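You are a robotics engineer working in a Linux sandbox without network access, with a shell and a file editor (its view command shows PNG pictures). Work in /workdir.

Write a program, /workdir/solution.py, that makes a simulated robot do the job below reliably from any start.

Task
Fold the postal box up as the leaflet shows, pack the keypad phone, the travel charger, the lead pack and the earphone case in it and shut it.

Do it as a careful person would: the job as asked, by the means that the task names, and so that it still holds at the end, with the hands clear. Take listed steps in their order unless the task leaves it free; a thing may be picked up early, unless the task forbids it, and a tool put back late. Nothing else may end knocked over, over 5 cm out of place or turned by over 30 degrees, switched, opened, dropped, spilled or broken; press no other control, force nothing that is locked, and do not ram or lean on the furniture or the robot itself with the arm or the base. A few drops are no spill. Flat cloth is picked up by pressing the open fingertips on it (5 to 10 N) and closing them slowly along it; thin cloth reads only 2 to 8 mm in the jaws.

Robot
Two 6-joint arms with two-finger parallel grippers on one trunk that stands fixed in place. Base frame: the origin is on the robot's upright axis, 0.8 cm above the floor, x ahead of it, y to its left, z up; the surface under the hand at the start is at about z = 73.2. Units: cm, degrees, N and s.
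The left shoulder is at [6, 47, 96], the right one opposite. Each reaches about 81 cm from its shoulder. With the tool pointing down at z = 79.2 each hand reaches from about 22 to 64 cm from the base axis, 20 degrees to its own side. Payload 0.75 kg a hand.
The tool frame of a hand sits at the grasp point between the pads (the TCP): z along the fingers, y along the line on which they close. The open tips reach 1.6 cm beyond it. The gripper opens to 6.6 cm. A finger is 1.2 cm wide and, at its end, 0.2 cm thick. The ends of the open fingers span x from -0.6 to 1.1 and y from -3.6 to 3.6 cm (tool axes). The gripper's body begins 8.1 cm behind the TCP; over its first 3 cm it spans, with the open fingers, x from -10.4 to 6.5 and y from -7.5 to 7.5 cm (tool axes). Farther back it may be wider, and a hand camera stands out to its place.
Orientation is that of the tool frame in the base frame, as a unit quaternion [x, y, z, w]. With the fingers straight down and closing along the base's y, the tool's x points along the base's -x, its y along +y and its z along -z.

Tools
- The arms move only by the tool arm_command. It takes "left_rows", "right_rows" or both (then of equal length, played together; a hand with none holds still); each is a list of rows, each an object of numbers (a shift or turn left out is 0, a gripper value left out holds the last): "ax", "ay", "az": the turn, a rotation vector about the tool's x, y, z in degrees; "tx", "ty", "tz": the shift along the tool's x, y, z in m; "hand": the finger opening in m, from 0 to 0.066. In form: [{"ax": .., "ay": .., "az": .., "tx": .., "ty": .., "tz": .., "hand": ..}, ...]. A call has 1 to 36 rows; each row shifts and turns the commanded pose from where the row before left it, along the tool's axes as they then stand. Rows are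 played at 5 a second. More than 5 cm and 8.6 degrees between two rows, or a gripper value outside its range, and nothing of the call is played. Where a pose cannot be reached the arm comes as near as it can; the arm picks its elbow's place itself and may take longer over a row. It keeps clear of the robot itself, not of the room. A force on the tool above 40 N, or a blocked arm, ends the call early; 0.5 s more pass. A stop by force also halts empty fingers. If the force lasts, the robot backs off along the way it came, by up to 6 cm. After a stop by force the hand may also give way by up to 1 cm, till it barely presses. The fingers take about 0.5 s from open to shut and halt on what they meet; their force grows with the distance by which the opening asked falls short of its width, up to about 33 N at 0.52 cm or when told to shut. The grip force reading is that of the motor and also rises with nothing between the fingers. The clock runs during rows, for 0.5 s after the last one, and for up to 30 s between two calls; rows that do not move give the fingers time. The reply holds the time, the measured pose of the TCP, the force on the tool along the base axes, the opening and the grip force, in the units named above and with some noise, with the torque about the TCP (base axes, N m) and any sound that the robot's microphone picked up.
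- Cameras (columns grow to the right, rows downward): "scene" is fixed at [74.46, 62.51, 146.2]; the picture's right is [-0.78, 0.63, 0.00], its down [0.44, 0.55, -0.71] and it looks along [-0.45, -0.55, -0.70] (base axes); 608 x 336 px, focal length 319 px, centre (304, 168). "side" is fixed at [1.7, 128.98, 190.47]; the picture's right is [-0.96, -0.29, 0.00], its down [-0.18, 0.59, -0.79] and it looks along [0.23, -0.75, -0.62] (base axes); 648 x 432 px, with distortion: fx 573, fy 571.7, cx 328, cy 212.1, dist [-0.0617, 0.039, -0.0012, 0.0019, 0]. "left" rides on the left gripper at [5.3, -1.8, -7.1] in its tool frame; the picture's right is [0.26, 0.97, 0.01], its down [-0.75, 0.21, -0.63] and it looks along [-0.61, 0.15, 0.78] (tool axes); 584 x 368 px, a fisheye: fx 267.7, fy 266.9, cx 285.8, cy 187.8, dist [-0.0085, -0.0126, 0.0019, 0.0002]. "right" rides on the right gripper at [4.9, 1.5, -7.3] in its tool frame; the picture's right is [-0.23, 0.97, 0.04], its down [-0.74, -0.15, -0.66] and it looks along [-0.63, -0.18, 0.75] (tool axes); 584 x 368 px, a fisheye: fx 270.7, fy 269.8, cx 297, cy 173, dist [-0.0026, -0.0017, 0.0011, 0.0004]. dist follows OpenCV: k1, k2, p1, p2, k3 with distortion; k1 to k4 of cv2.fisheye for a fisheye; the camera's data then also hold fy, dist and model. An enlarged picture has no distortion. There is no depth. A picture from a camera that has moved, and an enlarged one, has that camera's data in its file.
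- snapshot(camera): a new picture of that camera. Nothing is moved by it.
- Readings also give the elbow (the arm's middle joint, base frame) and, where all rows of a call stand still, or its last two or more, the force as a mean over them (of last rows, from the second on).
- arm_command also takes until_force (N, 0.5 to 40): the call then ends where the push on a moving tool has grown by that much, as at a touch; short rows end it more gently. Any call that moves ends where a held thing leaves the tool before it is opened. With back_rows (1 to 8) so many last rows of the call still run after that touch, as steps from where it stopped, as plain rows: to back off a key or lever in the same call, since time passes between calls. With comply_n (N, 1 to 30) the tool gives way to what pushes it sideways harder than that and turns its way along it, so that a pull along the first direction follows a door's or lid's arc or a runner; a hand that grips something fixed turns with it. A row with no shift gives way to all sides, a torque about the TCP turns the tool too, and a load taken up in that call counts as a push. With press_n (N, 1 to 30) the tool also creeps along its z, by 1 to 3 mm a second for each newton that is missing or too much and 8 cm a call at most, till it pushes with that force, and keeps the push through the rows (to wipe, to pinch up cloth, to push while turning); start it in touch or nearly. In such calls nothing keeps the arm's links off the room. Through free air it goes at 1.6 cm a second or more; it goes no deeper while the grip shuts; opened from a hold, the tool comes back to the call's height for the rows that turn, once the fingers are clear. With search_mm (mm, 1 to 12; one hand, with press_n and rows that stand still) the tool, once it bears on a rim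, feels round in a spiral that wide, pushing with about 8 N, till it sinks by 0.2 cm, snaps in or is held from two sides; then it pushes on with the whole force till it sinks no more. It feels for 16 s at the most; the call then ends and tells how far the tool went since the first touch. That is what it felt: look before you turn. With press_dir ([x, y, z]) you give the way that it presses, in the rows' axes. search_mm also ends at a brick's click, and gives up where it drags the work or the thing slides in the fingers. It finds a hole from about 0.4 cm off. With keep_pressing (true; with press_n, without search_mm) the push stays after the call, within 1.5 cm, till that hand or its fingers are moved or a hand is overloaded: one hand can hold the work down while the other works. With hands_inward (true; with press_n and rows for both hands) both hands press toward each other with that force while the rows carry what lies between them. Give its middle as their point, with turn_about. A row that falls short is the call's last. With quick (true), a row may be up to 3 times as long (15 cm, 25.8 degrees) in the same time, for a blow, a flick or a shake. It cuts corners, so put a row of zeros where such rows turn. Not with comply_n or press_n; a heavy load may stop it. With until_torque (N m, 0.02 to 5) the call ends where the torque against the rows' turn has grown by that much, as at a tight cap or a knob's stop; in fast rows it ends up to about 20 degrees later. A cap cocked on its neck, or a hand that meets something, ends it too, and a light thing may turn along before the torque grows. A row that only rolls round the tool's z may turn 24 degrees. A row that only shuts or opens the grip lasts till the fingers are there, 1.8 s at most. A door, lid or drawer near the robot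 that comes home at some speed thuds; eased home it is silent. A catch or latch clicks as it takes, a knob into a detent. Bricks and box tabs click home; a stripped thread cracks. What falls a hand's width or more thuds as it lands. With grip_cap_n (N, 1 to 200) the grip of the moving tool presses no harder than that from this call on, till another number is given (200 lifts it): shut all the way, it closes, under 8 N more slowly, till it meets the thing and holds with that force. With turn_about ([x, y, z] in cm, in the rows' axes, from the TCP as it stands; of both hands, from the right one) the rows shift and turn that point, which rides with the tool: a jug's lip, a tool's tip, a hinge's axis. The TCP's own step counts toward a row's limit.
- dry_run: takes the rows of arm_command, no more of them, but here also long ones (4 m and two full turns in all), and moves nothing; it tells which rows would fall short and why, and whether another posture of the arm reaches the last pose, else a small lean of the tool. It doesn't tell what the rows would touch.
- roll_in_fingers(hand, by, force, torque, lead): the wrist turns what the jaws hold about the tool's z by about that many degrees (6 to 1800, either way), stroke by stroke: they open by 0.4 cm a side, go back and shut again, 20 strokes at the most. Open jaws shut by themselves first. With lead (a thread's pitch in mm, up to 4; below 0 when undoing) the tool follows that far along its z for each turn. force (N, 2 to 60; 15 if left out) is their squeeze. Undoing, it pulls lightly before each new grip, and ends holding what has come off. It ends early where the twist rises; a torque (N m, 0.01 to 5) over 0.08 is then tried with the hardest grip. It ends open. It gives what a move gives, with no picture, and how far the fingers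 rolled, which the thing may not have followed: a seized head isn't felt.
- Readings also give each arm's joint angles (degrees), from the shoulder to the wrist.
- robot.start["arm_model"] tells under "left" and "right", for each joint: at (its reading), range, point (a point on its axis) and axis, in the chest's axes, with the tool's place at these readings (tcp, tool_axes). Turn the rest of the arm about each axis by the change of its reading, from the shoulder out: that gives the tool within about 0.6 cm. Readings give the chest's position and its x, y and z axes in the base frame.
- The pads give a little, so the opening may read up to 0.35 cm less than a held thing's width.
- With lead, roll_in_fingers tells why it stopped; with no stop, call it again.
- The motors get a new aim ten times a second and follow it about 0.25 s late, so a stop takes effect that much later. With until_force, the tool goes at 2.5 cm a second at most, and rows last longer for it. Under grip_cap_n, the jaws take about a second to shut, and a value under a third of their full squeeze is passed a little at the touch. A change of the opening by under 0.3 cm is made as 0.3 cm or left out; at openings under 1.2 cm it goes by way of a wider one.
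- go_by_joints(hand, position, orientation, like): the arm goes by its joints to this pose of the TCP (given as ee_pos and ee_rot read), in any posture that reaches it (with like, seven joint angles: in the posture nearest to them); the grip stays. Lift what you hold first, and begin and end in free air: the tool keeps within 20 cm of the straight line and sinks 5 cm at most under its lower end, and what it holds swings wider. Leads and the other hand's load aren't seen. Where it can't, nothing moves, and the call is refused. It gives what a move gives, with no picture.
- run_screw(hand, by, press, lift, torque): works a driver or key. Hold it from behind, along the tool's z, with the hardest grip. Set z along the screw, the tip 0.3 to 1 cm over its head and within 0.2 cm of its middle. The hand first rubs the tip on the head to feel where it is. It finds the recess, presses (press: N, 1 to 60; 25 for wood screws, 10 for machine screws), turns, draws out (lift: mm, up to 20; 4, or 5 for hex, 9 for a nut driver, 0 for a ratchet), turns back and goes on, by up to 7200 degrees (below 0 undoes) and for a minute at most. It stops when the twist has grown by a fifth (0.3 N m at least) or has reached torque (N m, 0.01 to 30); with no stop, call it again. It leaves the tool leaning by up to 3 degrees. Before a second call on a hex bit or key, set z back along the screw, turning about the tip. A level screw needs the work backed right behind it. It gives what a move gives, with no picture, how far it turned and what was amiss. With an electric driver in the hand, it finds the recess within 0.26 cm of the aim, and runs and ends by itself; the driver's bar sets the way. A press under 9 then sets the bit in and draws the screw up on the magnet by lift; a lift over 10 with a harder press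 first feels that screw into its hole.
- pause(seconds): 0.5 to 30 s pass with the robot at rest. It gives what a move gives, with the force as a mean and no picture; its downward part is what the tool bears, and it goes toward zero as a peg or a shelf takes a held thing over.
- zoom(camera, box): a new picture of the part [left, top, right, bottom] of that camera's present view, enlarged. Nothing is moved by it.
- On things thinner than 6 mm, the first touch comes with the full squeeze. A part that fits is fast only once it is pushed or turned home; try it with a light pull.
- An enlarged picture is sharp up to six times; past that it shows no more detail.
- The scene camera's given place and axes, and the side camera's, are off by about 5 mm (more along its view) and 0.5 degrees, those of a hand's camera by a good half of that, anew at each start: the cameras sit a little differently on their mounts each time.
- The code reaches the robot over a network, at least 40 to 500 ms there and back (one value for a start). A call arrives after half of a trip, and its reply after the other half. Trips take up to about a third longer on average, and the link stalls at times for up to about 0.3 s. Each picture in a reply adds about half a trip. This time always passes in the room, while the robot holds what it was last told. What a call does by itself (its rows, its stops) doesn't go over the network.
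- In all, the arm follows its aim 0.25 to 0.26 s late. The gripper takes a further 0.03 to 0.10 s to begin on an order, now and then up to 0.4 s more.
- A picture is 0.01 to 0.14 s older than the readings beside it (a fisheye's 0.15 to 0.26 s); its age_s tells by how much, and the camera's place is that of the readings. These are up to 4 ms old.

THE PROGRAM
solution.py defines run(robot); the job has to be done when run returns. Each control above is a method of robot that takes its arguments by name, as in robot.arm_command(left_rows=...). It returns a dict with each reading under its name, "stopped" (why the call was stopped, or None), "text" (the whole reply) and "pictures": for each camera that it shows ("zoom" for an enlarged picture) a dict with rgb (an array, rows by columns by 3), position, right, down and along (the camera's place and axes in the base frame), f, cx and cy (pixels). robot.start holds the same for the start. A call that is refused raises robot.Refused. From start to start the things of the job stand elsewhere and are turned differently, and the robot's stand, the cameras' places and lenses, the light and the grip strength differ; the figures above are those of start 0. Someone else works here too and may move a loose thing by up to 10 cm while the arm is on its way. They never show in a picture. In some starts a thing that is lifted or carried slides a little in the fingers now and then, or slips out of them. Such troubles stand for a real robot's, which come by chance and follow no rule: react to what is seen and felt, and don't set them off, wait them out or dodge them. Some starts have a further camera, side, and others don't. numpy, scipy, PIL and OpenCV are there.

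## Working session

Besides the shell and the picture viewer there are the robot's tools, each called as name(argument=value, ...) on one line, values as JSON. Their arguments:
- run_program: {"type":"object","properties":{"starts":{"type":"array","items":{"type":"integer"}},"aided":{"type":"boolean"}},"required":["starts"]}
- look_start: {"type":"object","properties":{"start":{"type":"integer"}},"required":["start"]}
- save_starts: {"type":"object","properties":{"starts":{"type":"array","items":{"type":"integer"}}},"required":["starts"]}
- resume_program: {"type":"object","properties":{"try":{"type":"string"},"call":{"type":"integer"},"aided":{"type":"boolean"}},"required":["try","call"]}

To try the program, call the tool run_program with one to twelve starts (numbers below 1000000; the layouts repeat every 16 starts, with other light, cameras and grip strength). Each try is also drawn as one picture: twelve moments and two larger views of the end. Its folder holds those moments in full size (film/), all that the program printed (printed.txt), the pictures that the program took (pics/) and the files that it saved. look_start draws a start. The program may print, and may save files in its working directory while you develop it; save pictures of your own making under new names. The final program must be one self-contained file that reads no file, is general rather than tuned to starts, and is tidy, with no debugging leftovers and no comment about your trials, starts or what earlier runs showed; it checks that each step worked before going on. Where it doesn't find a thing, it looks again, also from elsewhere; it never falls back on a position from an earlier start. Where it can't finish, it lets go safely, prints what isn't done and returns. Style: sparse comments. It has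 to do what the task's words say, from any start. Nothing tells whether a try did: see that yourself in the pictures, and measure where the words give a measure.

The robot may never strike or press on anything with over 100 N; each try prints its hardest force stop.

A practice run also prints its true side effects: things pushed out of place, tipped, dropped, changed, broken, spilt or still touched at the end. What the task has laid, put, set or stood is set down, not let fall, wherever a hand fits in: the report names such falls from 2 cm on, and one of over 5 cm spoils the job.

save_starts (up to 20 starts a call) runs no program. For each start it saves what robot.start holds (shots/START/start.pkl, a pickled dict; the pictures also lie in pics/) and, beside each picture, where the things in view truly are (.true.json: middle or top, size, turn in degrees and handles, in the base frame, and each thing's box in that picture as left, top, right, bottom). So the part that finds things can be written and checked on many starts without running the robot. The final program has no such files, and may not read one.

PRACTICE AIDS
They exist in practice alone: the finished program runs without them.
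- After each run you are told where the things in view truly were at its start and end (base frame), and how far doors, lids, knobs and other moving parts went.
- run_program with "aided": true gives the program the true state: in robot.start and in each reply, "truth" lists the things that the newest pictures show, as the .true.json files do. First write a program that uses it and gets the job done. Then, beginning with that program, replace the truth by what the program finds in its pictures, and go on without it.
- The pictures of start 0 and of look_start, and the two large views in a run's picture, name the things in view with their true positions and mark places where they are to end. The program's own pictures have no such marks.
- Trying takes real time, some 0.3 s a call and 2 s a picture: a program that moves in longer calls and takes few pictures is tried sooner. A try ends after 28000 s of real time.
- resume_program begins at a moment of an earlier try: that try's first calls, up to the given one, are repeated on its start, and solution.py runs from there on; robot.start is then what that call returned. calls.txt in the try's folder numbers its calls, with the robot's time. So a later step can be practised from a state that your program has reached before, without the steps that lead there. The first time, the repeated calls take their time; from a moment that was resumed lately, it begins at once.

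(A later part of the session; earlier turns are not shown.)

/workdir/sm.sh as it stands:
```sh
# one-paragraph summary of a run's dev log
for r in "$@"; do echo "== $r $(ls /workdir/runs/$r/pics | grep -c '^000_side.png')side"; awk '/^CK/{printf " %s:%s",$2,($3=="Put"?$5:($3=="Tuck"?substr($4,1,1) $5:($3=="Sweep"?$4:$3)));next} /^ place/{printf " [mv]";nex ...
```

run_program(starts=[160,161,162,163,164,165,166,167], aided=true)

```text
start 160: the program ran to its end; ended at 1522 s after 1069 calls; force stops 0; side effects: none; picture: runs/097_start160/film.png
truly, at the start (base frame, cm): postal box middle [42.2, -13.6, 73.3], turned -3.0 degrees; keypad phone middle [62.6, 30.7, 74.0], turned 178.0 degrees; postal box inside top [42.3, -13.4, 73.5], turned -3.0 degrees; travel charger middle [32.8, 31.3, 74.2], turned -72.0 degrees; lead pack middle [48.9, -38.0, 74.2], turned -176.0 degrees; earphone case middle [39.4, -38.6, 74.2], turned 81.0 degrees; postal box left lid wing middle [30.9, 9.1, 73.3], turned to 0.0 degrees (shut 90.0, open 0.0); postal box lid middle [43.5, 8.1, 73.3], turned to 0.0 degrees (shut 90.0, open 0.0); postal box left back ear middle [29.3, -1.8, 73.3], turned to 0.0 degrees (shut 90.0, open 0.0); postal box back wall middle [42.9, -2.5, 73.3], turned to -0.0 degrees (shut 90.0, open 0.0); postal box front wall middle [41.6, -24.7, 73.3], turned to -0.0 degrees (shut 90.0, open 0.0); postal box wall top middle [41.5, -27.5, 73.3], turned to -0.0 degrees (shut 90.0, open 0.0); postal box left front ear middle [28.0, -24.1, 73.3], turned to -0.0 degrees (shut 90.0, open 0.0); postal box inner wall middle [41.3, -30.2, 73.3], turned to -0.0 degrees (shut 90.0, open 0.0); postal box left side middle [28.6, -12.8,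 73.3], turned to 0.0 degrees (shut 90.0, open 0.0); postal box lid flap middle [44.1, 18.2, 73.3], turned to 0.0 degrees (shut 90.0, open 0.0)
truly, at the end (base frame, cm): postal box middle [39.1, 4.7, 73.3], turned -3.0 degrees; keypad phone middle [35.7, 9.4, 74.3], turned -93.0 degrees; postal box inside top [39.1, 4.9, 73.5], turned -3.0 degrees; travel charger middle [44.1, 1.3, 74.5], turned 88.0 degrees; lead pack middle [34.0, 2.0, 74.5], turned 86.0 degrees; earphone case middle [45.3, 7.7, 74.5], turned -4.0 degrees; postal box left back ear middle [31.1, 13.5, 75.8], turned to 89.4 degrees (shut 90.0, open 0.0); postal box back wall middle [39.6, 13.5, 75.8], turned to 87.6 degrees (shut 90.0, open 0.0); postal box right back ear middle [47.9, 12.6, 75.8], turned to 89.5 degrees (shut 90.0, open 0.0); postal box lid middle [39.1, 5.4, 77.9], turned to 94.7 degrees (shut 90.0, open 0.0); postal box left lid wing middle [28.4, 5.8, 76.0], turned to 91.0 degrees (shut 90.0, open 0.0); postal box left side middle [27.9, 5.4, 75.8], turned to 89.6 degrees (shut 90.0, open 0.0); postal box wall top middle [38.6, -3.6, 78.3], turned to 79.9 degrees (shut 90.0, open 0.0); postal box front wall middle [38.6, -3.9, 75.8], turned to 89.5 degrees (shut 90.0, open 0.0); postal box inner wall middle [38.6, -3.2, 75.9], turned to 99.1 degrees (shut 90.0, open 0.0); postal box lid flap middle [38.6, -2.8, 75.5], turned to 85.0 degrees (shut 90.0, open 0.0)
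truly, parts that move: postal box left lid wing turns from 90 (shut) to 0 (open) degrees: 0 at the start, 0 to 167.5 on the way, 91 at the end; postal box lid turns from 90 (shut) to 0 (open) degrees: 0 at the start, -0.4 to 94.8 on the way, 94.7 at the end; postal box left back ear turns from 90 (shut) to 0 (open) degrees: 0 at the start, -78.8 to 171.9 on the way, 89.4 at the end; postal box back wall turns from 90 (shut) to 0 (open) degrees: -0 at the start, -0.8 to 90.5 on the way, 87.6 at the end; postal box front wall turns from 90 (shut) to 0 (open) degrees: -0 at the start, -0 to 90.8 on the way, 89.5 at the end; postal box wall top turns from 90 (shut) to 0 (open) degrees: -0 at the start, -0.4 to 97.3 on the way, 79.9 at the end; postal box left front ear turns from 90 (shut) to 0 (open) degrees: -0 at the start, -78.9 to 168.4 on the way, 89.6 at the end; postal box inner wall turns from 90 (shut) to 0 (open) degrees: -0 at the start, -0.5 to 111.1 on the way, 99.1 at the end
solution.py:25: RuntimeWarning: invalid value encountered in divide
  return v / norm(v)[..., None]

start 161: the program ran to its end; ended at 1648 s after 1078 calls; force stops 0; side effects: none; picture: runs/097_start161/film.png
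truly, at the start (base frame, cm): postal box middle [44.1, -1.0, 75.1], turned -172.0 degrees; keypad phone middle [52.5, -42.3, 75.7], turned -91.0 degrees; postal box inside top [44.2, -1.2, 75.2], turned -172.0 degrees; travel charger middle [38.2, 28.1, 76.0], turned 116.0 degrees; lead pack middle [28.1, 26.5, 75.9], turned -83.0 degrees; earphone case middle [67.6, -35.5, 75.9], turned -66.0 degrees; postal box right back ear middle [32.2, -13.8, 75.1], turned to 0.0 degrees (shut 90.0, open 0.0); postal box right lid wing middle [34.6, -24.5, 75.1], turned to 0.0 degrees (shut 90.0, open 0.0); postal box back wall middle [45.6, -12.0, 75.1], turned to -0.0 degrees (shut 90.0, open 0.0); postal box lid middle [47.1, -22.5, 75.1], turned to 0.0 degrees (shut 90.0, open 0.0); postal box right side middle [30.7, -2.8, 75.1], turned to 0.0 degrees (shut 90.0, open 0.0); postal box lid flap middle [48.4, -32.6, 75.1], turned to 0.0 degrees (shut 90.0, open 0.0); postal box left lid wing middle [59.6, -21.2, 75.1], turned to 0.0 degrees (shut 90.0, open 0.0); postal box left back ear middle [59.1, -10.1, 75.1], turned to 0.0 degrees (shut 90.0, open 0.0); postal box right front ear middle [29.2, 8.3, 75.1], turned to -0.0 degrees (shut 90.0, open 0.0); postal box left side middle [57.6, 0.8, 75.1], turned to 0.0 degrees (shut 90.0, open 0.0)
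truly, at the end (base frame, cm): postal box middle [43.9, 5.7, 75.1], turned 167.0 degrees; keypad phone middle [46.5, 0.3, 76.0], turned 75.0 degrees; travel charger middle [39.5, 10.1, 76.3], turned -104.0 degrees; lead pack middle [48.6, 7.5, 76.2], turned 77.0 degrees; earphone case middle [37.4, 3.7, 76.2], turned -13.0 degrees; postal box right front ear middle [37.8, 15.8, 77.6], turned to 89.6 degrees (shut 90.0, open 0.0); postal box wall top middle [45.8, 13.8, 80.1], turned to 79.3 degrees (shut 90.0, open 0.0); postal box front wall middle [45.9, 14.2, 77.6], turned to 89.5 degrees (shut 90.0, open 0.0); postal box inner wall middle [45.8, 13.5, 77.7], turned to 99.7 degrees (shut 90.0, open 0.0); postal box lid flap middle [45.7, 13.0, 77.5], turned to 85.8 degrees (shut 90.0, open 0.0); postal box right side middle [33.0, 8.3, 77.6], turned to 89.6 degrees (shut 90.0, open 0.0); postal box right lid wing middle [33.4, 7.8, 77.9], turned to 91.0 degrees (shut 90.0, open 0.0); postal box lid middle [43.7, 5.0, 79.8], turned to 93.9 degrees (shut 90.0, open 0.0); postal box left front ear middle [53.8, 11.9, 77.5], turned to 89.6 degrees (shut 90.0, open 0.0); postal box back wall middle [41.9, -2.8, 77.6], turned to 87.5 degrees (shut 90.0, open 0.0); postal box left back ear middle [50.1, -4.3, 77.5], turned to 89.5 degrees (shut 90.0, open 0.0)
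truly, parts that move: postal box right back ear turns from 90 (shut) to 0 (open) degrees: 0 at the start, -78.6 to 170.5 on the way, 89.4 at the end; postal box right lid wing turns from 90 (shut) to 0 (open) degrees: 0 at the start, 0 to 166.7 on the way, 91 at the end; postal box back wall turns from 90 (shut) to 0 (open) degrees: -0 at the start, -0.1 to 90.6 on the way, 87.5 at the end; postal box lid turns from 90 (shut) to 0 (open) degrees: 0 at the start, -0.4 to 93.9 on the way, 93.9 at the end; postal box right side turns from 90 (shut) to 0 (open) degrees: 0 at the start, 0 to 161.1 on the way, 89.6 at the end; postal box lid flap turns from 90 (shut) to 0 (open) degrees: 0 at the start, 0 to 128.9 on the way, 85.8 at the end; postal box left lid wing turns from 90 (shut) to 0 (open) degrees: 0 at the start, 0 to 172 on the way, 93.6 at the end; postal box left back ear turns from 90 (shut) to 0 (open) degrees: 0 at the start, -78.9 to 168.3 on the way, 89.5 at the end

start 162: the program ran to its end; ended at 1941 s after 1135 calls; force stops 0; side effects: none; picture: runs/097_start162/film.png
truly, at the start (base frame, cm): postal box middle [38.7, -1.3, 74.0], turned 140.0 degrees; keypad phone middle [38.5, 40.2, 74.7], turned -29.0 degrees; postal box inside top [38.6, -1.5, 74.1], turned 140.0 degrees; travel charger middle [25.7, 26.3, 74.9], turned -51.0 degrees; lead pack middle [52.4, -27.7, 74.8], turned -64.0 degrees; earphone case middle [60.1, -41.7, 74.9], turned 87.0 degrees; postal box back wall middle [31.5, -9.8, 74.0], turned to -0.0 degrees (shut 90.0, open 0.0); postal box lid middle [24.7, -18.0, 74.0], turned to -0.0 degrees (shut 90.0, open 0.0); postal box left back ear middle [42.0, -18.6, 74.0], turned to 0.0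 degrees (shut 90.0, open 0.0); postal box right side middle [28.3, 7.4, 74.0], turned to 0.0 degrees (shut 90.0, open 0.0); postal box left lid wing middle [34.1, -26.3, 74.0], turned to 0.0 degrees (shut 90.0, open 0.0); postal box left side middle [49.1, -10.1, 74.0], turned to 0.0 degrees (shut 90.0, open 0.0); postal box right back ear middle [21.2, -1.1, 74.0], turned to 0.0 degrees (shut 90.0, open 0.0); postal box right front ear middle [35.5, 16.0, 74.0], turned to -0.0 degrees (shut 90.0, open 0.0); postal box right lid wing middle [14.9, -10.1, 74.0], turned to 0.0 degrees (shut 90.0, open 0.0); postal box lid flap middle [18.2, -25.7, 74.0], turned to 0.0 degrees (shut 90.0, open 0.0)
truly, at the end (base frame, cm): postal box middle [36.0, -1.5, 74.0], turned 174.0 degrees; keypad phone middle [39.5, -6.3, 75.0], turned 84.0 degrees; postal box inside top [36.0, -1.6, 74.1], turned 174.0 degrees; travel charger middle [31.5, 2.5, 75.2], turned -95.0 degrees; lead pack middle [41.1, 0.6, 75.1], turned 84.0 degrees; earphone case middle [29.9, -4.4, 75.2], turned -5.0 degrees; postal box back wall middle [35.2, -10.2, 76.5], turned to 87.6 degrees (shut 90.0, open 0.0); postal box right back ear middle [26.9, -8.9, 76.4], turned to 89.4 degrees (shut 90.0, open 0.0); postal box left back ear middle [43.6, -10.6, 76.4], turned to 89.5 degrees (shut 90.0, open 0.0); postal box wall top middle [36.9, 6.8, 79.0], turned to 80.8 degrees (shut 90.0, open 0.0); postal box front wall middle [36.9, 7.2, 76.5], turned to 89.5 degrees (shut 90.0, open 0.0); postal box inner wall middle [36.8, 6.5, 76.6], turned to 98.3 degrees (shut 90.0, open 0.0); postal box lid flap middle [36.8, 6.0, 76.2], turned to 85.0 degrees (shut 90.0, open 0.0); postal box lid middle [36.0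, -2.2, 78.6], turned to 94.7 degrees (shut 90.0, open 0.0); postal box right lid wing middle [25.4, -0.9, 76.6], turned to 92.1 degrees (shut 90.0, open 0.0); postal box left lid wing middle [46.6, -3.0, 76.6], turned to 90.9 degrees (shut 90.0, open 0.0)
truly, parts that move: postal box back wall turns from 90 (shut) to 0 (open) degrees: -0 at the start, -0.2 to 90.5 on the way, 87.6 at the end; postal box lid turns from 90 (shut) to 0 (open) degrees: -0 at the start, -0.4 to 94.7 on the way, 94.7 at the end; postal box left back ear turns from 90 (shut) to 0 (open) degrees: 0 at the start, -78.9 to 170.9 on the way, 89.5 at the end; postal box right side turns from 90 (shut) to 0 (open) degrees: 0 at the start, 0 to 161.6 on the way, 89.7 at the end; postal box left lid wing turns from 90 (shut) to 0 (open) degrees: 0 at the start, 0 to 172 on the way, 90.9 at the end; postal box left side turns from 90 (shut) to 0 (open) degrees: 0 at the start, 0 to 161.6 on the way, 90.7 at the end; postal box right back ear turns from 90 (shut) to 0 (open) degrees: 0 at the start, -78.9 to 170.5 on the way, 89.4 at the end; postal box right front ear turns from 90 (shut) to 0 (open) degrees: -0 at the start, -78.9 to 168.1 on the way, 89.6 at the end
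solution.py:25: RuntimeWarning: invalid value encountered in divide
  return v / norm(v)[..., None]

start 163: the program ran to its end; ended at 1821 s after 1036 calls; force stops 0; side effects: none; picture: runs/097_start163/film.png
truly, at the start (base frame, cm): postal box middle [38.6, 10.2, 75.1], turned -179.0 degrees; keypad phone middle [59.2, 43.2, 75.8], turned -23.0 degrees; postal box inside top [38.6, 10.0, 75.2], turned -179.0 degrees; travel charger middle [59.5, -24.5, 76.0], turned -156.0 degrees; lead pack middle [44.8, 36.4, 75.9], turned 133.0 degrees; earphone case middle [61.3, -39.0, 75.9], turned 76.0 degrees; postal box front wall middle [38.5, 21.3, 75.1], turned to -0.0 degrees (shut 90.0, open 0.0); postal box wall top middle [38.5, 24.1, 75.1], turned to -0.0 degrees (shut 90.0, open 0.0); postal box inner wall middle [38.4, 26.9, 75.1], turned to -0.0 degrees (shut 90.0, open 0.0); postal box lid middle [38.9, -11.5, 75.1], turned to 0.0 degrees (shut 90.0, open 0.0); postal box right lid wing middle [26.3, -12.0, 75.1], turned to 0.0 degrees (shut 90.0, open 0.0); postal box right front ear middle [24.9, 21.3, 75.1], turned to -0.0 degrees (shut 90.0, open 0.0); postal box back wall middle [38.8, -0.9, 75.1], turned to -0.0 degrees (shut 90.0, open 0.0); postal box lid flap middle [39.0, -21.7, 75.1], turned to 0.0 degrees (shut 90.0, open 0.0); postal box left front ear middle [52.1, 21.6, 75.1], turned to -0.0 degrees (shut 90.0, open 0.0); postal box right side middle [25.0, 10.1, 75.1], turned to 0.0 degrees (shut 90.0, open 0.0)
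truly, at the end (base frame, cm): postal box middle [42.3, 2.4, 75.1], turned -160.0 degrees; keypad phone middle [47.2, 0.1, 76.1], turned -69.0 degrees; postal box inside top [42.4, 2.2, 75.2], turned -160.0 degrees; travel charger middle [36.2, 3.6, 76.3], turned 111.0 degrees; lead pack middle [45.6, 6.8, 76.2], turned -69.0 degrees; earphone case middle [38.1, -3.1, 76.2], turned -159.0 degrees; postal box wall top middle [39.5, 10.3, 80.0], turned to 79.9 degrees (shut 90.0, open 0.0); postal box front wall middle [39.4, 10.6, 77.5], turned to 89.5 degrees (shut 90.0, open 0.0); postal box inner wall middle [39.6, 9.9, 77.7], turned to 99.2 degrees (shut 90.0, open 0.0); postal box left front ear middle [47.2, 13.0, 77.4], turned to 89.6 degrees (shut 90.0, open 0.0); postal box lid flap middle [39.8, 9.5, 77.3], turned to 85.4 degrees (shut 90.0, open 0.0); postal box right front ear middle [31.7, 7.4, 77.5], turned to 89.6 degrees (shut 90.0, open 0.0); postal box right back ear middle [37.3, -8.3, 77.5], turned to 90.0 degrees (shut 90.0, open 0.0); postal box back wall middle [45.3, -5.8, 77.5], turned to 87.9 degrees (shut 90.0, open 0.0); postal box right lid wing middle [32.4, -1.6, 77.7], turned to 90.6 degrees (shut 90.0, open 0.0); postal box lid middle [42.6, 1.8, 79.6], turned to 94.4 degrees (shut 90.0, open 0.0)
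truly, parts that move: postal box front wall turns from 90 (shut) to 0 (open) degrees: -0 at the start, -0 to 90.8 on the way, 89.5 at the end; postal box wall top turns from 90 (shut) to 0 (open) degrees: -0 at the start, -1.5 to 98.9 on the way, 79.9 at the end; postal box inner wall turns from 90 (shut) to 0 (open) degrees: -0 at the start, -1.1 to 111.8 on the way, 99.2 at the end; postal box lid turns from 90 (shut) to 0 (open) degrees: 0 at the start, -0.3 to 94.4 on the way, 94.4 at the end; postal box right lid wing turns from 90 (shut) to 0 (open) degrees: 0 at the start, 0 to 168.5 on the way, 90.6 at the end; postal box right front ear turns from 90 (shut) to 0 (open) degrees: -0 at the start, -77.5 to 168.6 on the way, 89.6 at the end; postal box back wall turns from 90 (shut) to 0 (open) degrees: -0 at the start, -1.1 to 90.6 on the way, 87.9 at the end; postal box lid flap turns from 90 (shut) to 0 (open) degrees: 0 at the start, 0 to 123.3 on the way, 85.4 at the end
solution.py:25: RuntimeWarning: invalid value encountered in divide
  return v / norm(v)[..., None]

start 164: the program ran to its end; ended at 1822 s after 1085 calls; force stops 0; side effects: none; picture: runs/097_start164/film.png
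truly, at the start (base frame, cm): postal box middle [31.4, -5.3, 74.6], turned 155.0 degrees; keypad phone middle [34.4, 35.5, 75.2], turned 55.0 degrees; postal box inside top [31.3, -5.4, 74.7], turned 155.0 degrees; travel charger middle [45.7, -45.8, 75.5], turned 134.0 degrees; lead pack middle [48.8, -36.0, 75.5], turned 154.0 degrees; earphone case middle [48.8, 23.0, 75.5], turned -8.0 degrees; postal box left lid wing middle [33.5, -30.6, 74.6], turned to 0.0 degrees (shut 90.0, open 0.0); postal box left back ear middle [39.0, -21.0, 74.6], turned to 0.0 degrees (shut 90.0, open 0.0); postal box right front ear middle [23.8, 10.7, 74.6], turned to -0.0 degrees (shut 90.0, open 0.0); postal box left side middle [43.7, -11.0, 74.6], turned to 0.0 degrees (shut 90.0, open 0.0); postal box front wall middle [36.1, 4.8, 74.6], turned to -0.0 degrees (shut 90.0, open 0.0); postal box wall top middle [37.2, 7.4, 74.6], turned to -0.0 degrees (shut 90.0, open 0.0); postal box right side middle [19.0, 0.5, 74.6], turned to 0.0 degrees (shut 90.0, open 0.0); postal box inner wall middle [38.4, 9.8, 74.6], turned to -0.0 degrees (shut 90.0, open 0.0); postal box lid middle [22.2, -25.0, 74.6], turned to -0.0 degrees (shut 90.0, open 0.0); postal box back wall middle [26.7, -15.3, 74.6], turned to -0.0 degrees (shut 90.0, open 0.0)
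truly, at the end (base frame, cm): postal box middle [34.6, 0.1, 74.6], turned -180.0 degrees; keypad phone middle [38.5, -3.9, 75.5], turned 92.0 degrees; postal box inside top [34.6, -0.1, 74.7], turned -180.0 degrees; travel charger middle [29.7, 3.0, 75.8], turned -90.0 degrees; lead pack middle [39.2, 2.7, 75.8], turned -90.0 degrees; earphone case middle [28.6, -3.6, 75.8], turned -180.0 degrees; postal box wall top middle [34.5, 8.4, 79.5], turned to 80.1 degrees (shut 90.0, open 0.0); postal box back wall middle [34.6, -8.7, 77.0], turned to 87.4 degrees (shut 90.0, open 0.0); postal box front wall middle [34.5, 8.8, 77.0], turned to 89.5 degrees (shut 90.0, open 0.0); postal box right back ear middle [26.2, -8.3, 77.0], turned to 89.4 degrees (shut 90.0, open 0.0); postal box inner wall middle [34.5, 8.1, 77.2], turned to 99.0 degrees (shut 90.0, open 0.0); postal box right front ear middle [26.3, 8.4, 77.0], turned to 89.6 degrees (shut 90.0, open 0.0); postal box lid flap middle [34.5, 7.6, 77.3], turned to 86.5 degrees (shut 90.0, open 0.0); postal box left back ear middle [43.0, -8.2, 77.0], turned to 89.5 degrees (shut 90.0, open 0.0); postal box lid middle [34.6, -0.6, 79.4], turned to 93.2 degrees (shut 90.0, open 0.0); label carton middle [66.5, 41.8, 76.6], turned -129.0 degrees
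truly, parts that move: postal box left lid wing turns from 90 (shut) to 0 (open) degrees: 0 at the start, 0 to 170.1 on the way, 90.4 at the end; postal box left back ear turns from 90 (shut) to 0 (open) degrees: 0 at the start, -78.9 to 166.1 on the way, 89.5 at the end; postal box right front ear turns from 90 (shut) to 0 (open) degrees: -0 at the start, -65.8 to 170.5 on the way, 89.6 at the end; postal box left side turns from 90 (shut) to 0 (open) degrees: 0 at the start, 0 to 161.7 on the way, 90.5 at the end; postal box front wall turns from 90 (shut) to 0 (open) degrees: -0 at the start, -0 to 90.9 on the way, 89.5 at the end; postal box wall top turns from 90 (shut) to 0 (open) degrees: -0 at the start, -1.4 to 98.7 on the way, 80.1 at the end; postal box right side turns from 90 (shut) to 0 (open) degrees: 0 at the start, 0 to 159.4 on the way, 89.5 at the end; postal box inner wall turns from 90 (shut) to 0 (open) degrees: -0 at the start, -1.1 to 111.5 on the way, 99 at the end

start 165: the program ran to its end; ended at 1941 s after 1058 calls; force stops 1, the hardest at 40 N; side effects: none; picture: runs/097_start165/film.png
truly, at the start (base frame, cm): postal box middle [49.4, -2.6, 74.7], turned 180.0 degrees; keypad phone middle [35.5, 27.1, 75.3], turned 24.0 degrees; postal box inside top [49.4, -2.7, 74.8], turned 180.0 degrees; travel charger middle [37.9, -43.6, 75.6], turned -73.0 degrees; lead pack middle [49.2, 28.9, 75.6], turned 150.0 degrees; earphone case middle [64.8, -39.0, 75.6], turned -144.0 degrees; postal box right lid wing middle [36.7, -24.5, 74.7], turned to 0.0 degrees (shut 90.0, open 0.0); postal box lid middle [49.3, -24.3, 74.7], turned to 0.0 degrees (shut 90.0, open 0.0); postal box lid flap middle [49.2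, -34.4, 74.7], turned to 0.0 degrees (shut 90.0, open 0.0); postal box back wall middle [49.4, -13.7, 74.7], turned to -0.0 degrees (shut 90.0, open 0.0); postal box right back ear middle [35.8, -13.5, 74.7], turned to 0.0 degrees (shut 90.0, open 0.0); postal box right front ear middle [35.9, 8.8, 74.7], turned to -0.0 degrees (shut 90.0, open 0.0); postal box left lid wing middle [61.9, -24.7, 74.7], turned to 0.0 degrees (shut 90.0, open 0.0); postal box right side middle [35.8, -2.4, 74.7], turned to 0.0 degrees (shut 90.0, open 0.0); postal box wall top middle [49.6, 11.4, 74.7], turned to -0.0 degrees (shut 90.0, open 0.0); postal box inner wall middle [49.6, 14.1, 74.7], turned to -0.0 degrees (shut 90.0, open 0.0)
truly, at the end (base frame, cm): postal box middle [42.2, 1.6, 74.7], turned -172.0 degrees; keypad phone middle [46.3, -2.1, 75.6], turned 97.0 degrees; postal box inside top [42.2, 1.5, 74.8], turned -172.0 degrees; travel charger middle [35.5, 4.1, 75.9], turned 97.0 degrees; lead pack middle [45.5, 4.7, 75.9], turned -83.0 degrees; earphone case middle [36.6, -2.7, 75.9], turned 7.0 degrees; postal box wall top middle [41.1, 9.9, 79.6], turned to 80.6 degrees (shut 90.0, open 0.0); postal box front wall middle [41.1, 10.2, 77.1], turned to 89.5 degrees (shut 90.0, open 0.0); postal box inner wall middle [41.2, 9.5, 77.3], turned to 98.5 degrees (shut 90.0, open 0.0); postal box lid flap middle [41.2, 9.1, 77.0], turned to 85.3 degrees (shut 90.0, open 0.0); postal box back wall middle [43.4, -7.0, 77.1], turned to 87.6 degrees (shut 90.0, open 0.0); postal box right lid wing middle [31.8, -0.2, 77.4], turned to 93.2 degrees (shut 90.0, open 0.0); postal box lid middle [42.3, 0.9, 79.3], turned to 94.5 degrees (shut 90.0, open 0.0); postal box right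 side middle [31.1, 0.2, 77.1], turned to 89.6 degrees (shut 90.0, open 0.0); postal box left back ear middle [51.6, -5.5, 77.1], turned to 89.5 degrees (shut 90.0, open 0.0); postal box left side middle [53.2, 3.1, 77.1], turned to 90.9 degrees (shut 90.0, open 0.0)
truly, parts that move: postal box right lid wing turns from 90 (shut) to 0 (open) degrees: 0 at the start, 0 to 167.5 on the way, 93.2 at the end; postal box lid turns from 90 (shut) to 0 (open) degrees: 0 at the start, -0.3 to 94.7 on the way, 94.5 at the end; postal box lid flap turns from 90 (shut) to 0 (open) degrees: 0 at the start, 0 to 125.5 on the way, 85.3 at the end; postal box back wall turns from 90 (shut) to 0 (open) degrees: -0 at the start, -0.2 to 90.5 on the way, 87.6 at the end; postal box right back ear turns from 90 (shut) to 0 (open) degrees: 0 at the start, -78.9 to 170.8 on the way, 90.6 at the end; postal box right front ear turns from 90 (shut) to 0 (open) degrees: -0 at the start, -78.9 to 169.5 on the way, 89.6 at the end; postal box left lid wing turns from 90 (shut) to 0 (open) degrees: 0 at the start, 0 to 172 on the way, 92.8 at the end; postal box right side turns from 90 (shut) to 0 (open) degrees: 0 at the start, 0 to 161.2 on the way, 89.6 at the end
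solution.py:25: RuntimeWarning: invalid value encountered in divide
  return v / norm(v)[..., None]

start 166: the program ran to its end; ended at 2041 s after 1139 calls; force stops 3, the hardest at 40 N; side effects: none; picture: runs/097_start166/film.png
truly, at the start (base frame, cm): postal box middle [42.6, 4.8, 75.0], turned -170.0 degrees; keypad phone middle [28.9, 32.0, 75.7], turned 128.0 degrees; postal box inside top [42.6, 4.6, 75.1], turned -170.0 degrees; travel charger middle [50.0, 32.9, 75.8], turned 174.0 degrees; lead pack middle [46.4, -41.3, 75.8], turned -123.0 degrees; earphone case middle [38.7, -36.0, 75.8], turned -59.0 degrees; postal box right back ear middle [31.0, -8.4, 75.0], turned to 0.0 degrees (shut 90.0, open 0.0); postal box right front ear middle [27.2, 13.6, 75.0], turned to -0.0 degrees (shut 90.0, open 0.0); postal box right lid wing middle [33.9, -19.1, 75.0], turned to 0.0 degrees (shut 90.0, open 0.0); postal box right side middle [29.1, 2.5, 75.0], turned to 0.0 degrees (shut 90.0, open 0.0); postal box back wall middle [44.4, -6.2, 75.0], turned to -0.0 degrees (shut 90.0, open 0.0); postal box front wall middle [40.7, 15.8, 75.0], turned to -0.0 degrees (shut 90.0, open 0.0); postal box wall top middle [40.2, 18.5, 75.0], turned to -0.0 degrees (shut 90.0, open 0.0); postal box inner wall middle [39.7, 21.2, 75.0], turned to -0.0 degrees (shut 90.0, open 0.0); postal box lid middle [46.2, -16.6, 75.0], turned to 0.0 degrees (shut 90.0, open 0.0); postal box lid flap middle [48.0, -26.6, 75.0], turned to 0.0 degrees (shut 90.0, open 0.0)
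truly, at the end (base frame, cm): postal box middle [43.1, 2.0, 75.0], turned -158.0 degrees; keypad phone middle [28.9, 32.0, 75.7], turned 128.0 degrees; postal box inside top [43.1, 1.9, 75.1], turned -158.0 degrees; travel charger middle [50.0, 32.9, 75.8], turned 174.0 degrees; lead pack middle [47.2, -46.0, 75.8], turned -96.0 degrees; earphone case middle [42.1, -50.5, 75.8], turned -78.0 degrees; postal box right lid wing middle [39.8, -23.2, 75.0], turned to 0.9 degrees (shut 90.0, open 0.0); postal box wall top middle [38.8, 12.4, 79.6], turned to 6.1 degrees (shut 90.0, open 0.0); postal box inner wall middle [39.3, 11.1, 81.7], turned to 62.1 degrees (shut 90.0, open 0.0); postal box front wall middle [39.3, 11.2, 77.1], turned to 60.5 degrees (shut 90.0, open 0.0); postal box lid flap middle [55.2, -27.5, 75.0], turned to 0.1 degrees (shut 90.0, open 0.0); postal box right back ear middle [38.0, -9.4, 78.0], turned to 82.9 degrees (shut 90.0, open 0.0); postal box left front ear middle [48.1, 13.1, 78.0], turned to 89.2 degrees (shut 90.0, open 0.0); postal box lid middle [51.3, -18.1, 75.0], turned to -0.0 degrees (shut 90.0, open 0.0); postal box right front ear middle [31.7, 6.5, 78.0], turned to 88.3 degrees (shut 90.0, open 0.0); postal box back wall middle [47.3, -8.3, 75.0], turned to -0.0 degrees (shut 90.0, open 0.0)
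truly, parts that move: postal box right back ear turns from 90 (shut) to 0 (open) degrees: 0 at the start, -77.5 to 167.8 on the way, 82.9 at the end; postal box right front ear turns from 90 (shut) to 0 (open) degrees: -0 at the start, -77.6 to 171.7 on the way, 88.3 at the end; postal box right lid wing turns from 90 (shut) to 0 (open) degrees: 0 at the start, 0 to 1.1 on the way, 0.9 at the end; postal box right side turns from 90 (shut) to 0 (open) degrees: 0 at the start, 0 to 160.7 on the way, 77.6 at the end; postal box back wall turns from 90 (shut) to 0 (open) degrees: -0 at the start, -0 to 2.5 on the way, -0 at the end; postal box front wall turns from 90 (shut) to 0 (open) degrees: -0 at the start, -0.1 to 108.1 on the way, 60.5 at the end; postal box wall top turns from 90 (shut) to 0 (open) degrees: -0 at the start, -29.3 to 98.5 on the way, 6.1 at the end; postal box inner wall turns from 90 (shut) to 0 (open) degrees: -0 at the start, -0 to 139.1 on the way, 62.1 at the end
solution.py:25: RuntimeWarning: invalid value encountered in divide
  return v / norm(v)[..., None]

start 167: the program ran to its end; ended at 2125 s after 1075 calls; force stops 0; side effects: none; picture: runs/097_start167/film.png
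truly, at the start (base frame, cm): postal box middle [40.8, -4.3, 74.8], turned 177.0 degrees; keypad phone middle [38.4, 22.9, 75.4], turned -122.0 degrees; postal box inside top [40.8, -4.5, 74.9], turned 177.0 degrees; travel charger middle [61.0, 7.6, 75.7], turned 135.0 degrees; lead pack middle [33.0, -45.4, 75.6], turned -12.0 degrees; earphone case middle [49.0, -43.4, 75.6], turned 149.0 degrees; postal box lid middle [39.5, -26.0, 74.8], turned to 0.0 degrees (shut 90.0, open 0.0); postal box lid flap middle [39.0, -36.2, 74.8], turned to 0.0 degrees (shut 90.0, open 0.0); postal box right lid wing middle [26.9, -25.6, 74.8], turned to 0.0 degrees (shut 90.0, open 0.0); postal box right front ear middle [27.8, 7.7, 74.8], turned to -0.0 degrees (shut 90.0, open 0.0); postal box back wall middle [40.2, -15.4, 74.8], turned to -0.0 degrees (shut 90.0, open 0.0); postal box right side middle [27.2, -3.6, 74.8], turned to 0.0 degrees (shut 90.0, open 0.0); postal box left lid wing middle [52.1, -27.1, 74.8], turned to 0.0 degrees (shut 90.0, open 0.0); postal box right back ear middle [26.6, -14.6, 74.8], turned to 0.0 degrees (shut 90.0, open 0.0); postal box front wall middle [41.4, 6.8, 74.8], turned to -0.0 degrees (shut 90.0, open 0.0); postal box wall top middle [41.6, 9.6, 74.8], turned to -0.0 degrees (shut 90.0, open 0.0)
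truly, at the end (base frame, cm): postal box middle [43.0, 0.1, 74.8], turned 157.0 degrees; keypad phone middle [44.4, -6.4, 75.7], turned 61.0 degrees; postal box inside top [43.0, 0.0, 74.9], turned 157.0 degrees; travel charger middle [39.9, 5.1, 76.0], turned -115.0 degrees; earphone case middle [36.3, -1.4, 75.9], turned -24.0 degrees; postal box right front ear middle [38.7, 11.0, 77.2], turned to 89.6 degrees (shut 90.0, open 0.0); postal box back wall middle [39.6, -7.9, 77.2], turned to 87.5 degrees (shut 90.0, open 0.0); postal box left back ear middle [47.5, -10.8, 77.2], turned to 89.4 degrees (shut 90.0, open 0.0); postal box wall top middle [46.3, 7.8, 79.7], turned to 80.5 degrees (shut 90.0, open 0.0); postal box front wall middle [46.4, 8.1, 77.2], turned to 89.5 degrees (shut 90.0, open 0.0); postal box right back ear middle [32.0, -4.2, 77.2], turned to 89.4 degrees (shut 90.0, open 0.0); postal box right side middle [32.8, 4.5, 77.2], turned to 89.6 degrees (shut 90.0, open 0.0); postal box inner wall middle [46.2, 7.5, 77.4], turned to 98.5 degrees (shut 90.0, open 0.0); postal box right lid wing middle [33.1, 3.9, 77.5], turned to 93.9 degrees (shut 90.0, open 0.0); postal box lid flap middle [46.0, 7.1, 77.2], turned to 85.7 degrees (shut 90.0, open 0.0); postal box lid middle [42.8, -0.5, 79.4], turned to 94.0 degrees (shut 90.0, open 0.0)
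truly, parts that move: postal box lid turns from 90 (shut) to 0 (open) degrees: 0 at the start, -0.3 to 94 on the way, 94 at the end; postal box lid flap turns from 90 (shut) to 0 (open) degrees: 0 at the start, 0 to 126.9 on the way, 85.7 at the end; postal box right lid wing turns from 90 (shut) to 0 (open) degrees: 0 at the start, 0 to 168.9 on the way, 93.9 at the end; postal box right front ear turns from 90 (shut) to 0 (open) degrees: -0 at the start, -78.7 to 168.4 on the way, 89.6 at the end; postal box back wall turns from 90 (shut) to 0 (open) degrees: -0 at the start, -0.1 to 90.5 on the way, 87.5 at the end; postal box right side turns from 90 (shut) to 0 (open) degrees: 0 at the start, 0 to 161 on the way, 89.6 at the end; postal box left lid wing turns from 90 (shut) to 0 (open) degrees: 0 at the start, 0 to 170.6 on the way, 93.1 at the end; postal box right back ear turns from 90 (shut) to 0 (open) degrees: 0 at the start, -78.7 to 170.2 on the way, 89.4 at the end
solution.py:25: RuntimeWarning: invalid value encountered in divide
  return v / norm(v)[..., None]
```

```bash
cd /workdir; bash sm.sh 097_start16{0,1,2,3,4,5,6,7}; awk '/^CK.*Roll/{f=1} f' runs/097_start166/dev.txt | cut -c1-220 | head -90
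```

```text
== 097_start160 1side
 <<cameras ['scene', 'right', 'left', 'side']>> 70:side- [mv]...... 181:side+ [mv]...... 262:bear-.. 291:fear+.. 320:fear- [mv].... 394:bear+.. 424:bear+.. 453:side-.. 484:side+.. 514:Roll.... 584:wing+ [mv]..... 653:wing- [mv]..... 725:flap... 767:Lid... 812:case.. 846:phone [mv].... 906:pack.. 937:charger [mv]..... 1007:Shut...
== 097_start161 1side
 <<cameras ['scene', 'right', 'left']>> 67:side+.... 121:side- [mv]... ?. ?. 188:side-.. 224:bear+.. 252:fear-.. 280:fear+ [mv].... 328:bear- [mv].... 376:bear-.. 403:side+.. 432:side-.. 459:Roll...... {the front does not come up}. 525:Roll... 584:wing+ [mv]...... 657:wing-... 700:wing-.. 729:flap... 770:Lid... 813:case [mv].... 867:phone [mv].... 921:pack [mv].... 975:charger... 1016:Shut. ?..
== 097_start162 1side
 <<cameras ['scene', 'right', 'left', 'side']>> 70:side- [mv].. [mv]...... 215:side+ [mv]...... 299:fear+.. 328:bear-.. 357:bear+ [mv].... 409:fear-.. 440:side+.. 471:side-.. 501:Roll.... 571:wing-.... 627:wing+ [mv]...... 707:flap.. T {F2 (left hand): the arm was blocked (hand on something outsi}. 743:flap... 785:Lid [mv]..... 873:case [mv].... 932:phone.. 972:pack [mv].... 1031:charger... 1075:Shut...
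== 097_start163 1side
 <<cameras ['scene', 'right', 'left']>> 65:side-... 110:side+ [mv]... ? ? ?.. 216:fear-.. 243:bear+.. 271:fear+.. 298:bear- [mv].... 346:bear-.. 373:side-.. 402:side+.. 431:Roll... 489:wing- [mv]...... 562:wing+ [mv]..... 626:flap [mv].. [mv].. [mv].... ?. 753:Lid [mv]..... 818:case.. 851:phone.. 883:pack.. 914:charger [mv]..... 979:Shut...
== 097_start164 1side
 <<cameras ['scene', 'right', 'left', 'side']>> 72:side-... 120:side+ [mv]..... 212:bear- [mv].... 289:fear-.. 320:bear+ [mv].... 373:fear+ [mv].... 425:side+.. 455:side-.. 486:Roll... 547:wing- [mv]..... 616:wing+ [mv]........ 739:flap [mv]..... 805:Lid... 850:case.. 886:phone.. 919:pack [mv].... 980:charger... 1024:Shut...
== 097_start165 1side
 <<cameras ['scene', 'right', 'left', 'side']>> 71:side+.... 129:side- [mv]...... 254:bear+.. 283:fear-.. 312:fear+.. 341:bear- [mv].... 396:side+.. 427:side-.. 459:Roll... {F6 (left}. 518:Roll.. 558:wing+ [mv]...... 637:wing- [mv].... 693:flap... 736:Lid [mv]..... 804:case.. 855:phone.. 889:pack.. 923:charger [mv]..... 995:Shut...
== 097_start166 1side
 <<cameras ['scene', 'right', 'left', 'side']>> 70:side+. ?.. 121:side- [mv]..... 191:fear-.. 221:bear+. ?. 253:fear+ [mv].... 305:bear- [mv].... 382:side+.. 413:side-.. 441:Roll... 514:Roll.. 569:Roll.. <<the front wall does not lock>>. 639:Roll.. 693:Roll [mv].... 772:Roll. {F4 (left}. <<the front wall does not lock>>. 815:Roll.. 871:Roll [mv].... 950:Roll. {F3 (left}. <<the front wall does not lock>>. 993:Roll.. 1049:Roll.. 1104:Roll. {F3 (left}. <<the front wall does not lock>> <<not done: find box again, roll front wall, fold lid edges, raise back wall, pack, shut lid>>
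== 097_start167 1side
 <<cameras ['scene', 'right', 'left']>> 65:side- [mv]..... 162:side+ [mv]..... 246:side+.. 281:bear-.. 307:bear+.. 334:fear+.. 361:fear- [mv].... 409:side+.. 438:side-.. 467:Roll [mv]..... 546:wing- [mv]...... 619:wing+ [mv]..... 682:flap.... 732:Lid... 775:case.. 807:phone [mv].... 860:pack [mv].. ?.. 916:charger [mv]. 943:charger... 989:Shut [mv]... ?. ? ?.
CK 441 Roll front 163 t=768
 plan along=-1.1 pitch=9.0 lean=-35.1 last_lean=-37.9 spin=0.0 hx=-0.9 hy=5.5 hturn=-32.3 hlean=-29.1 hpitch=-15.1 fault=0.1 score=0.4 left
  look 455 [42.4  4.2] 177.0 d0.05 ag0.90  
    . 460   e [0.1 0.2 0. ] w 6.59 m0.0  box [ 0.1  0.2 -0. ] 0 0 
    . 461 front 36/30 rim 6/14 inner 6/13  e [0.1 0.5 0.3] w 6.59 m0.0  box [ 0.1  0.2 -0. ] 0 0 
    . 462   e [ 0.   0.  -0.1] w 6.59 m0.0  box [ 0.1  0.2 -0. ] 0 0 
  look 466 [42.3  4. ] 177.0 d0.11 ag0.89  front=8/8 rim=1/1 inner=2/1
    . 473 front 14/13 rim 3/0 inner 4/0  e [ 0.  -0.2 -0.1] w 0.0 m0.0  box [ 0.1  0.1 -0. ] 0 0 
    . 474 front 25/24 rim 7/6 inner 8/5  e [ 0.  -0.4 -0. ] w 0.0 m0.3  box [ 0.1  0.1 -0. ] 0 0 
    . 475 front 45/40 rim 7/11 inner 8/10  e [-0.1 -0.2  0.4] w 1.05 m0.7  box [ 0.1  0.1 -0. ] 0 0 
    . 476 front 65/65 rim 7/8 inner 8/7  e [0.  0.  0.3] w 3.34 m0.6  box [ 0.1  0.1 -0. ] 0 0 
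    . 477 front 84/85 rim 7/6 inner 8/5  e [0.  0.1 0.4] w 3.93 m0.5  box [ 0.1  0.1 -0. ] 0 0 
    . 478 front 93/91 rim 18/14 inner 8/11  e [ 0.2 -0.   0.2] w 3.89 m0.4  box [ 0.1  0.1 -0. ] 0 0 
    . 479 front 93/91 rim 38/29 inner 8/12  e [ 0.2 -0.   0.2] w 3.93 m0.6  box [ 0.1  0.2 -0. ] 0 0 
    . 480 front 93/91 rim 57/49 inner 8/12  e [0.1 0.1 0.3] w 3.99 m1.3  box [ 0.1  0.2 -0. ] 0 0 
    . 481 front 93/91 rim 62/57 inner 8/12  e [0.1 0.1 0.2] w 4.01 m2.1  box [ 0.1  0.2 -0. ] 0 0 
    . 482 front 90/91 rim 83/66 inner 2/10  e [0.2 0.4 0.5] w 3.76 m0.0  box [ 0.1  0.2 -0. ] 0 0 
    . 483 front 90/91 rim 91/92 inner 21/11  e [0.2 0.4 0.2] w 3.38 m1.6  box [ 0.1  0.2 -0. ] 0 0 
    . 484 front 90/91 rim 92/98 inner 52/44  e [ 0.1  0.2 -0.2] w 3.28 m2.7  box [ 0.1  0.2 -0. ] 0 0 
    . 485 front 90/91 rim 92/93 inner 58/44  e [ 0.5  0.5 -0. ] w 4.33 m1.9  box [ 0.1  0.2 -0. ] 0 0 
    . 487 front 90/88 rim 72/36 inner 108/114  e [-0.5 -0.9 -0.2] w 3.32 m0.0  box [-1.  -1.7 -0. ] 0 0 
    . 490 front 90/80 rim 72/49 inner 108/78  e [ 0.1 -0.1 -0.4] w 4.37 m0.0  box [-0.5 -0.9  0.3] 1 2 
    . 492 front 90/88 rim 84/20 inner 96/109  e [ 0.1  0.4 -0.6] w 3.99 m10.0  box [-0.6 -0.4 -0. ] 1 0 
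    . 494 front 90/52 rim 72/40 inner 108/63  e [ 0.1 -0.3 -0.3] w 5.0 m0.0  box [-0.7  1.2 -0. ] 2 0 
    . 496 front 90/91 rim 84/21 inner 96/20  e [0.1 0.7 1. ] w 0.84 m14.0  box [-0.5  0.7 -0. ] 1 0 
    . 498 front 90/68 rim 72/30 inner 108/36  e [-0.1 -0.2 -0.1] w 1.89 m0.0  box [-0.8  1.2 -0. ] 1 0 
    . 500 front 90/91 rim 84/21 inner 96/22  e [-0.2  0.2  0.4] w 0.99 m18.0  box [-0.8  0.3 -0. ] 1 0 
    . 502 front 90/70 rim 72/28 inner 108/35  e [-0.1 -0.3 -0.4] w 2.06 m0.0  box [-0.9  0.8  0.1] 1 1 
    . 504 front 90/92 rim 84/22 inner 96/23  e [-0.3  0.1 -0.1] w 1.09 m20.0  box [-1.1  0.3 -0. ] 1 0 
    . 506 front 90/70 rim 72/28 inner 108/35  e [ 0.1 -0.3 -0.3] w 2.04 m0.0  box [-0.9  0.9  0.1] 1 1 
    . 507 front 90/57 rim 92/28 inner 56/35  e [-0.1 -0.3  0.1] w 3.63 m0.0  box [-0.9  2.3 -0. ] 1 0 
  look 514 [43.3  1.2] 178.0 d0.08 ag0.87  front=54/52 rim=21/28! inner=43/35!
CK 514 Roll front 89 t=891
 plan along=-1.1 pitch=-7.7 lean=-33.8 last_lean=-35.8 spin=0.0 hx=-2.2 hy=4.3 hturn=165.0 hlean=35.0 hpitch=6.0 fault=0.2 score=0.5 left
  look 528 [43.3  1.2] 178.0 d0.07 ag0.86  inner=43/35! rim=21/28!
    . 533 front 64/60  e [ 0.  -0.1 -0.1] w 6.59 m0.0  box [ 0.   0.1 -0. ] 0 0 
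    . 534 front 84/84  e [0.  0.2 0.2] w 6.59 m0.2  box [ 0.   0.1 -0. ] 0 0 
    . 535 front 89/84  e [0.  0.3 0.4] w 5.48 m-0.1  box [ 0.1  0.2 -0. ] 0 0 
    . 536 front 90/75 rim 83/1 inner 2/90  e [-0.  -0.   0.4] w 5.0 m0.0  box [ 0.1  0.2 -0. ] 0 0 
    . 537 front 90/74 rim 91/9 inner 21/105  e [-0.  -0.1  0.1] w 4.56 m1.3  box [ 0.1  0.2 -0. ] 0 0 
    . 538 front 90/83 rim 92/13 inner 52/116  e [-0.   0.2  0.5] w 4.18 m1.7  box [ 0.1  0.2 -0. ] 0 0 
    . 540 front 90/86 rim 92/34 inner 58/107  e [ 0.3  0.1 -0.1] w 3.82 m3.7  box [ 0.1  0.4 -0. ] 0 0 
    . 542 front 90/87 rim 72/17 inner 108/124  e [-0.5 -0.4  0. ] w 3.46 m0.0  box [-0.7 -1.3  0.1] 0 1 
    . 545 front 90/53 rim 72/19 inner 108/70  e [-0.1  0.1  0.2] w 4.45 m0.0  box [-0.5  1.6 -0. ] 1 0 
    . 547 front 90/91 rim 84/16 inner 96/16  e [-0.3  1.   1.8] w 0.59 m10.0  box [-0.3  0.9 -0. ] -1 0 
    . 549 front 90/72 rim 72/22 inner 108/35  e [-0.   0.2  0.3] w 1.49 m0.0  box [-0.5  1.4 -0. ] -1 0 
    . 551 front 90/91 rim 84/18 inner 96/21  e [0.  0.6 0.6] w 0.88 m14.0  box [-0.6  0.7 -0. ] 0 0 
    . 553 front 90/68 rim 72/22 inner 108/37  e [-0.1 -0.   0.2] w 1.93 m0.0  box [-0.6  1.4  0.2] -2 1 
    . 555 front 90/91 rim 84/17 inner 96/22  e [0.1 0.5 0.3] w 0.86 m18.0  box [-0.9  0.6 -0. ] 1 0 
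    . 557 front 90/67 rim 72/24 inner 108/37  e [-0.2  0.1  0.3] w 1.83 m0.0  box [-0.9  1.6  0.1] -1 1 
    . 559 front 90/91 rim 84/17 inner 96/20  e [-0.   0.4  0.5] w 0.82 m20.0  box [-1.   0.6 -0. ] 0 0 
    . 561 front 90/72 rim 72/22 inner 108/37  e [-0.   0.1  0.2] w 1.72 m0.0  box [-0.9  1.4  0.4] -2 2 
    . 562 front 90/56 rim 92/22 inner 56/37  e [-0.3  0.   0.5] w 3.63 m0.0  box [-1.   2.8 -0. ] -2 0 
  look 569 [44.2 -2. ] 177.0 d0.06 ag0.89  front=54/52 rim=18/22! inner=42/37!
CK 569 Roll front 89 t=994
 plan along=0.8 pitch=-16.7 lean=-35.6 last_lean=-37.1 spin=0.0 hx=-0.1 hy=5.4 hturn=50.3 hlean=-20.5 hpitch=21.4 fault=0.1 score=0.3 left
  look 583 [44.2 -2.1] 177.0 d0.15 ag0.90  inner=42/37! rim=18/22!
    . 588 front 63/58  e [ 0.  -0.2  0. ] w 6.59 m0.0  box [ 0.1  0.1 -0. ] 0 0 
    . 589 front 80/79  e [-0.   0.1  0.3] w 6.59 m0.2  box [ 0.1  0.1 -0. ] 0 0 
    . 590 front 89/88  e [-0.   0.4  0.4] w 5.56 m0.0  box [ 0.1  0.1 -0. ] 0 0 
    . 591 front 89/85  e [-0.   0.3  0.5] w 5.35 m-0.5  box [ 0.1  0.1 -0. ] -1 0 
    . 592 front 90/78 rim 83/-12 inner 2/99  e [-0.1  0.1  0.5] w 4.91 m0.0  box [ 0.1  0.2 -0. ] -1 0 
    . 593 front 90/77 rim 91/-1 inner 21/107  e [-0.1  0.1  0.5] w 4.6 m1.7  box [ 0.1  0.2 -0. ] -1 0 
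    . 595 front 90/87 rim 92/38 inner 52/109  e [ 0.5  0.1 -0.9] w 3.4 m3.2  box [ 0.2  0.2 -0. ] 0 0 
    . 596 front 90/90 rim 92/40 inner 58/104  e [0.4 0.4 0.2] w 3.8 m0.4  box [ 0.2  0.2 -0. ] 0 0 
    . 597 front 90/90 rim 92/39 inner 58/103  e [0.3 0.4 0.2] w 3.82 m1.1  box [ 0.2  0.3 -0. ] 0 0 
    . 598 front 90/90 rim 92/39 inner 58/103  e [0.3 0.4 0.2] w 3.82 m1.7  box [ 0.2  0.3 -0. ] 0 0 
    . 600 front 90/90 rim 72/11 inner 108/138  e [-0.8 -0.5  0.4] w 2.92 m0.0  box [-1.1 -1.4  0.5] 0 2 
    . 603 front 90/56 rim 72/14 inner 108/77  e [-0.3  0.2  0.5] w 3.93 m0.0  box [-0.5  1.8 -0. ] 0 0 
    . 605 front 90/91 rim 84/10 inner 96/23  e [-0.4  1.1  1.9] w 0.63 m10.0  box [-0.9  1.1 -0. ] 2 0 
    . 607 front 90/71 rim 72/9 inner 108/40  e [-0.5  0.1  0.7] w 1.51 m0.0  box [-0.7  1.6 -0. ] -2 0 
    . 609 front 90/90 rim 84/12 inner 96/24  e [-0.3  0.6  0.9] w 0.86 m14.0  box [-0.6  0.9 -0. ] -2 0 
    . 611 front 90/62 rim 72/12 inner 108/45  e [-0.6  0.1  0.8] w 1.89 m0.0  box [-0.6  2.1 -0. ] -4 0 
    . 613 front 90/90 rim 84/12 inner 96/24  e [-0.2  1.   1. ] w 0.8 m18.0  box [-0.6  1.2 -0. ] -2 0 
    . 615 front 90/66 rim 72/10 inner 108/44  e [-0.4  0.1  0.6] w 1.85 m0.0  box [-0.6  2.  -0. ] -4 0 
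    . 617 front 90/91 rim 84/13 inner 96/19  e [-0.2  1.1  1.4] w 0.61 m20.0  box [-1.1  1.2 -0. ] -1 0 
    . 619 front 90/73 rim 72/12 inner 108/36  e [-0.5  0.1  0.4] w 1.6 m0.0  box [-1.2  1.4 -0. ] -4 0 
    . 620 front 90/56 rim 92/12 inner 56/42  e [-0.5  0.1  0.8] w 3.59 m0.0  box [-1.1  2.9 -0. ] -4 0 
  look 627 [45.  -4.5] 174.0 d0.98 ag0.66  front=63/52! rim=7/12! inner=41/43
the front wall does not lock
  look 639 [45.  -5.4] 174.0 d0.14 ag0.92  front=53/nan rim=15/12 inner=43/43
CK 639 Roll front 89 t=1126
 plan along=-3.2 pitch=-17.7 lean=-37.0 last_lean=-37.6 spin=0.0 hx=-0.3 hy=5.8 hturn=166.2 hlean=32.9 hpitch=-2.3 fault=0.3 score=0.7 left
  look 651 [44.8 -5.5] 174.0 d0.08 ag0.91  
    . 656 front 62/58  e [ 0.1 -0.1 -0.2] w 6.59 m0.0  box [ 0.1  0.  -0. ] -1 0 
    . 657 front 80/79  e [ 0.1  0.1 -0.1] w 6.59 m0.3  box [ 0.1  0.  -0. ] -1 0 
    . 658 front 89/83  e [-0.  -0.  -0.2] w 5.54 m0.2  box [ 0.2  0.  -0. ] -1 0 
    . 659 front 89/80  e [ 0.   0.1 -0. ] w 5.4 m0.2  box [ 0.2  0.  -0. ] -1 0 
    . 660 front 90/69 rim 83/-18 inner 2/111  e [-0.1 -0.5 -0.2] w 4.66 m0.0  box [ 0.2  0.1 -0. ] -1 0 
    . 661 front 90/76 rim 91/-10 inner 21/112  e [-0.1 -0.   0. ] w 4.51 m-0.6  box [ 0.2  0.1 -0. ] -1 0 
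```

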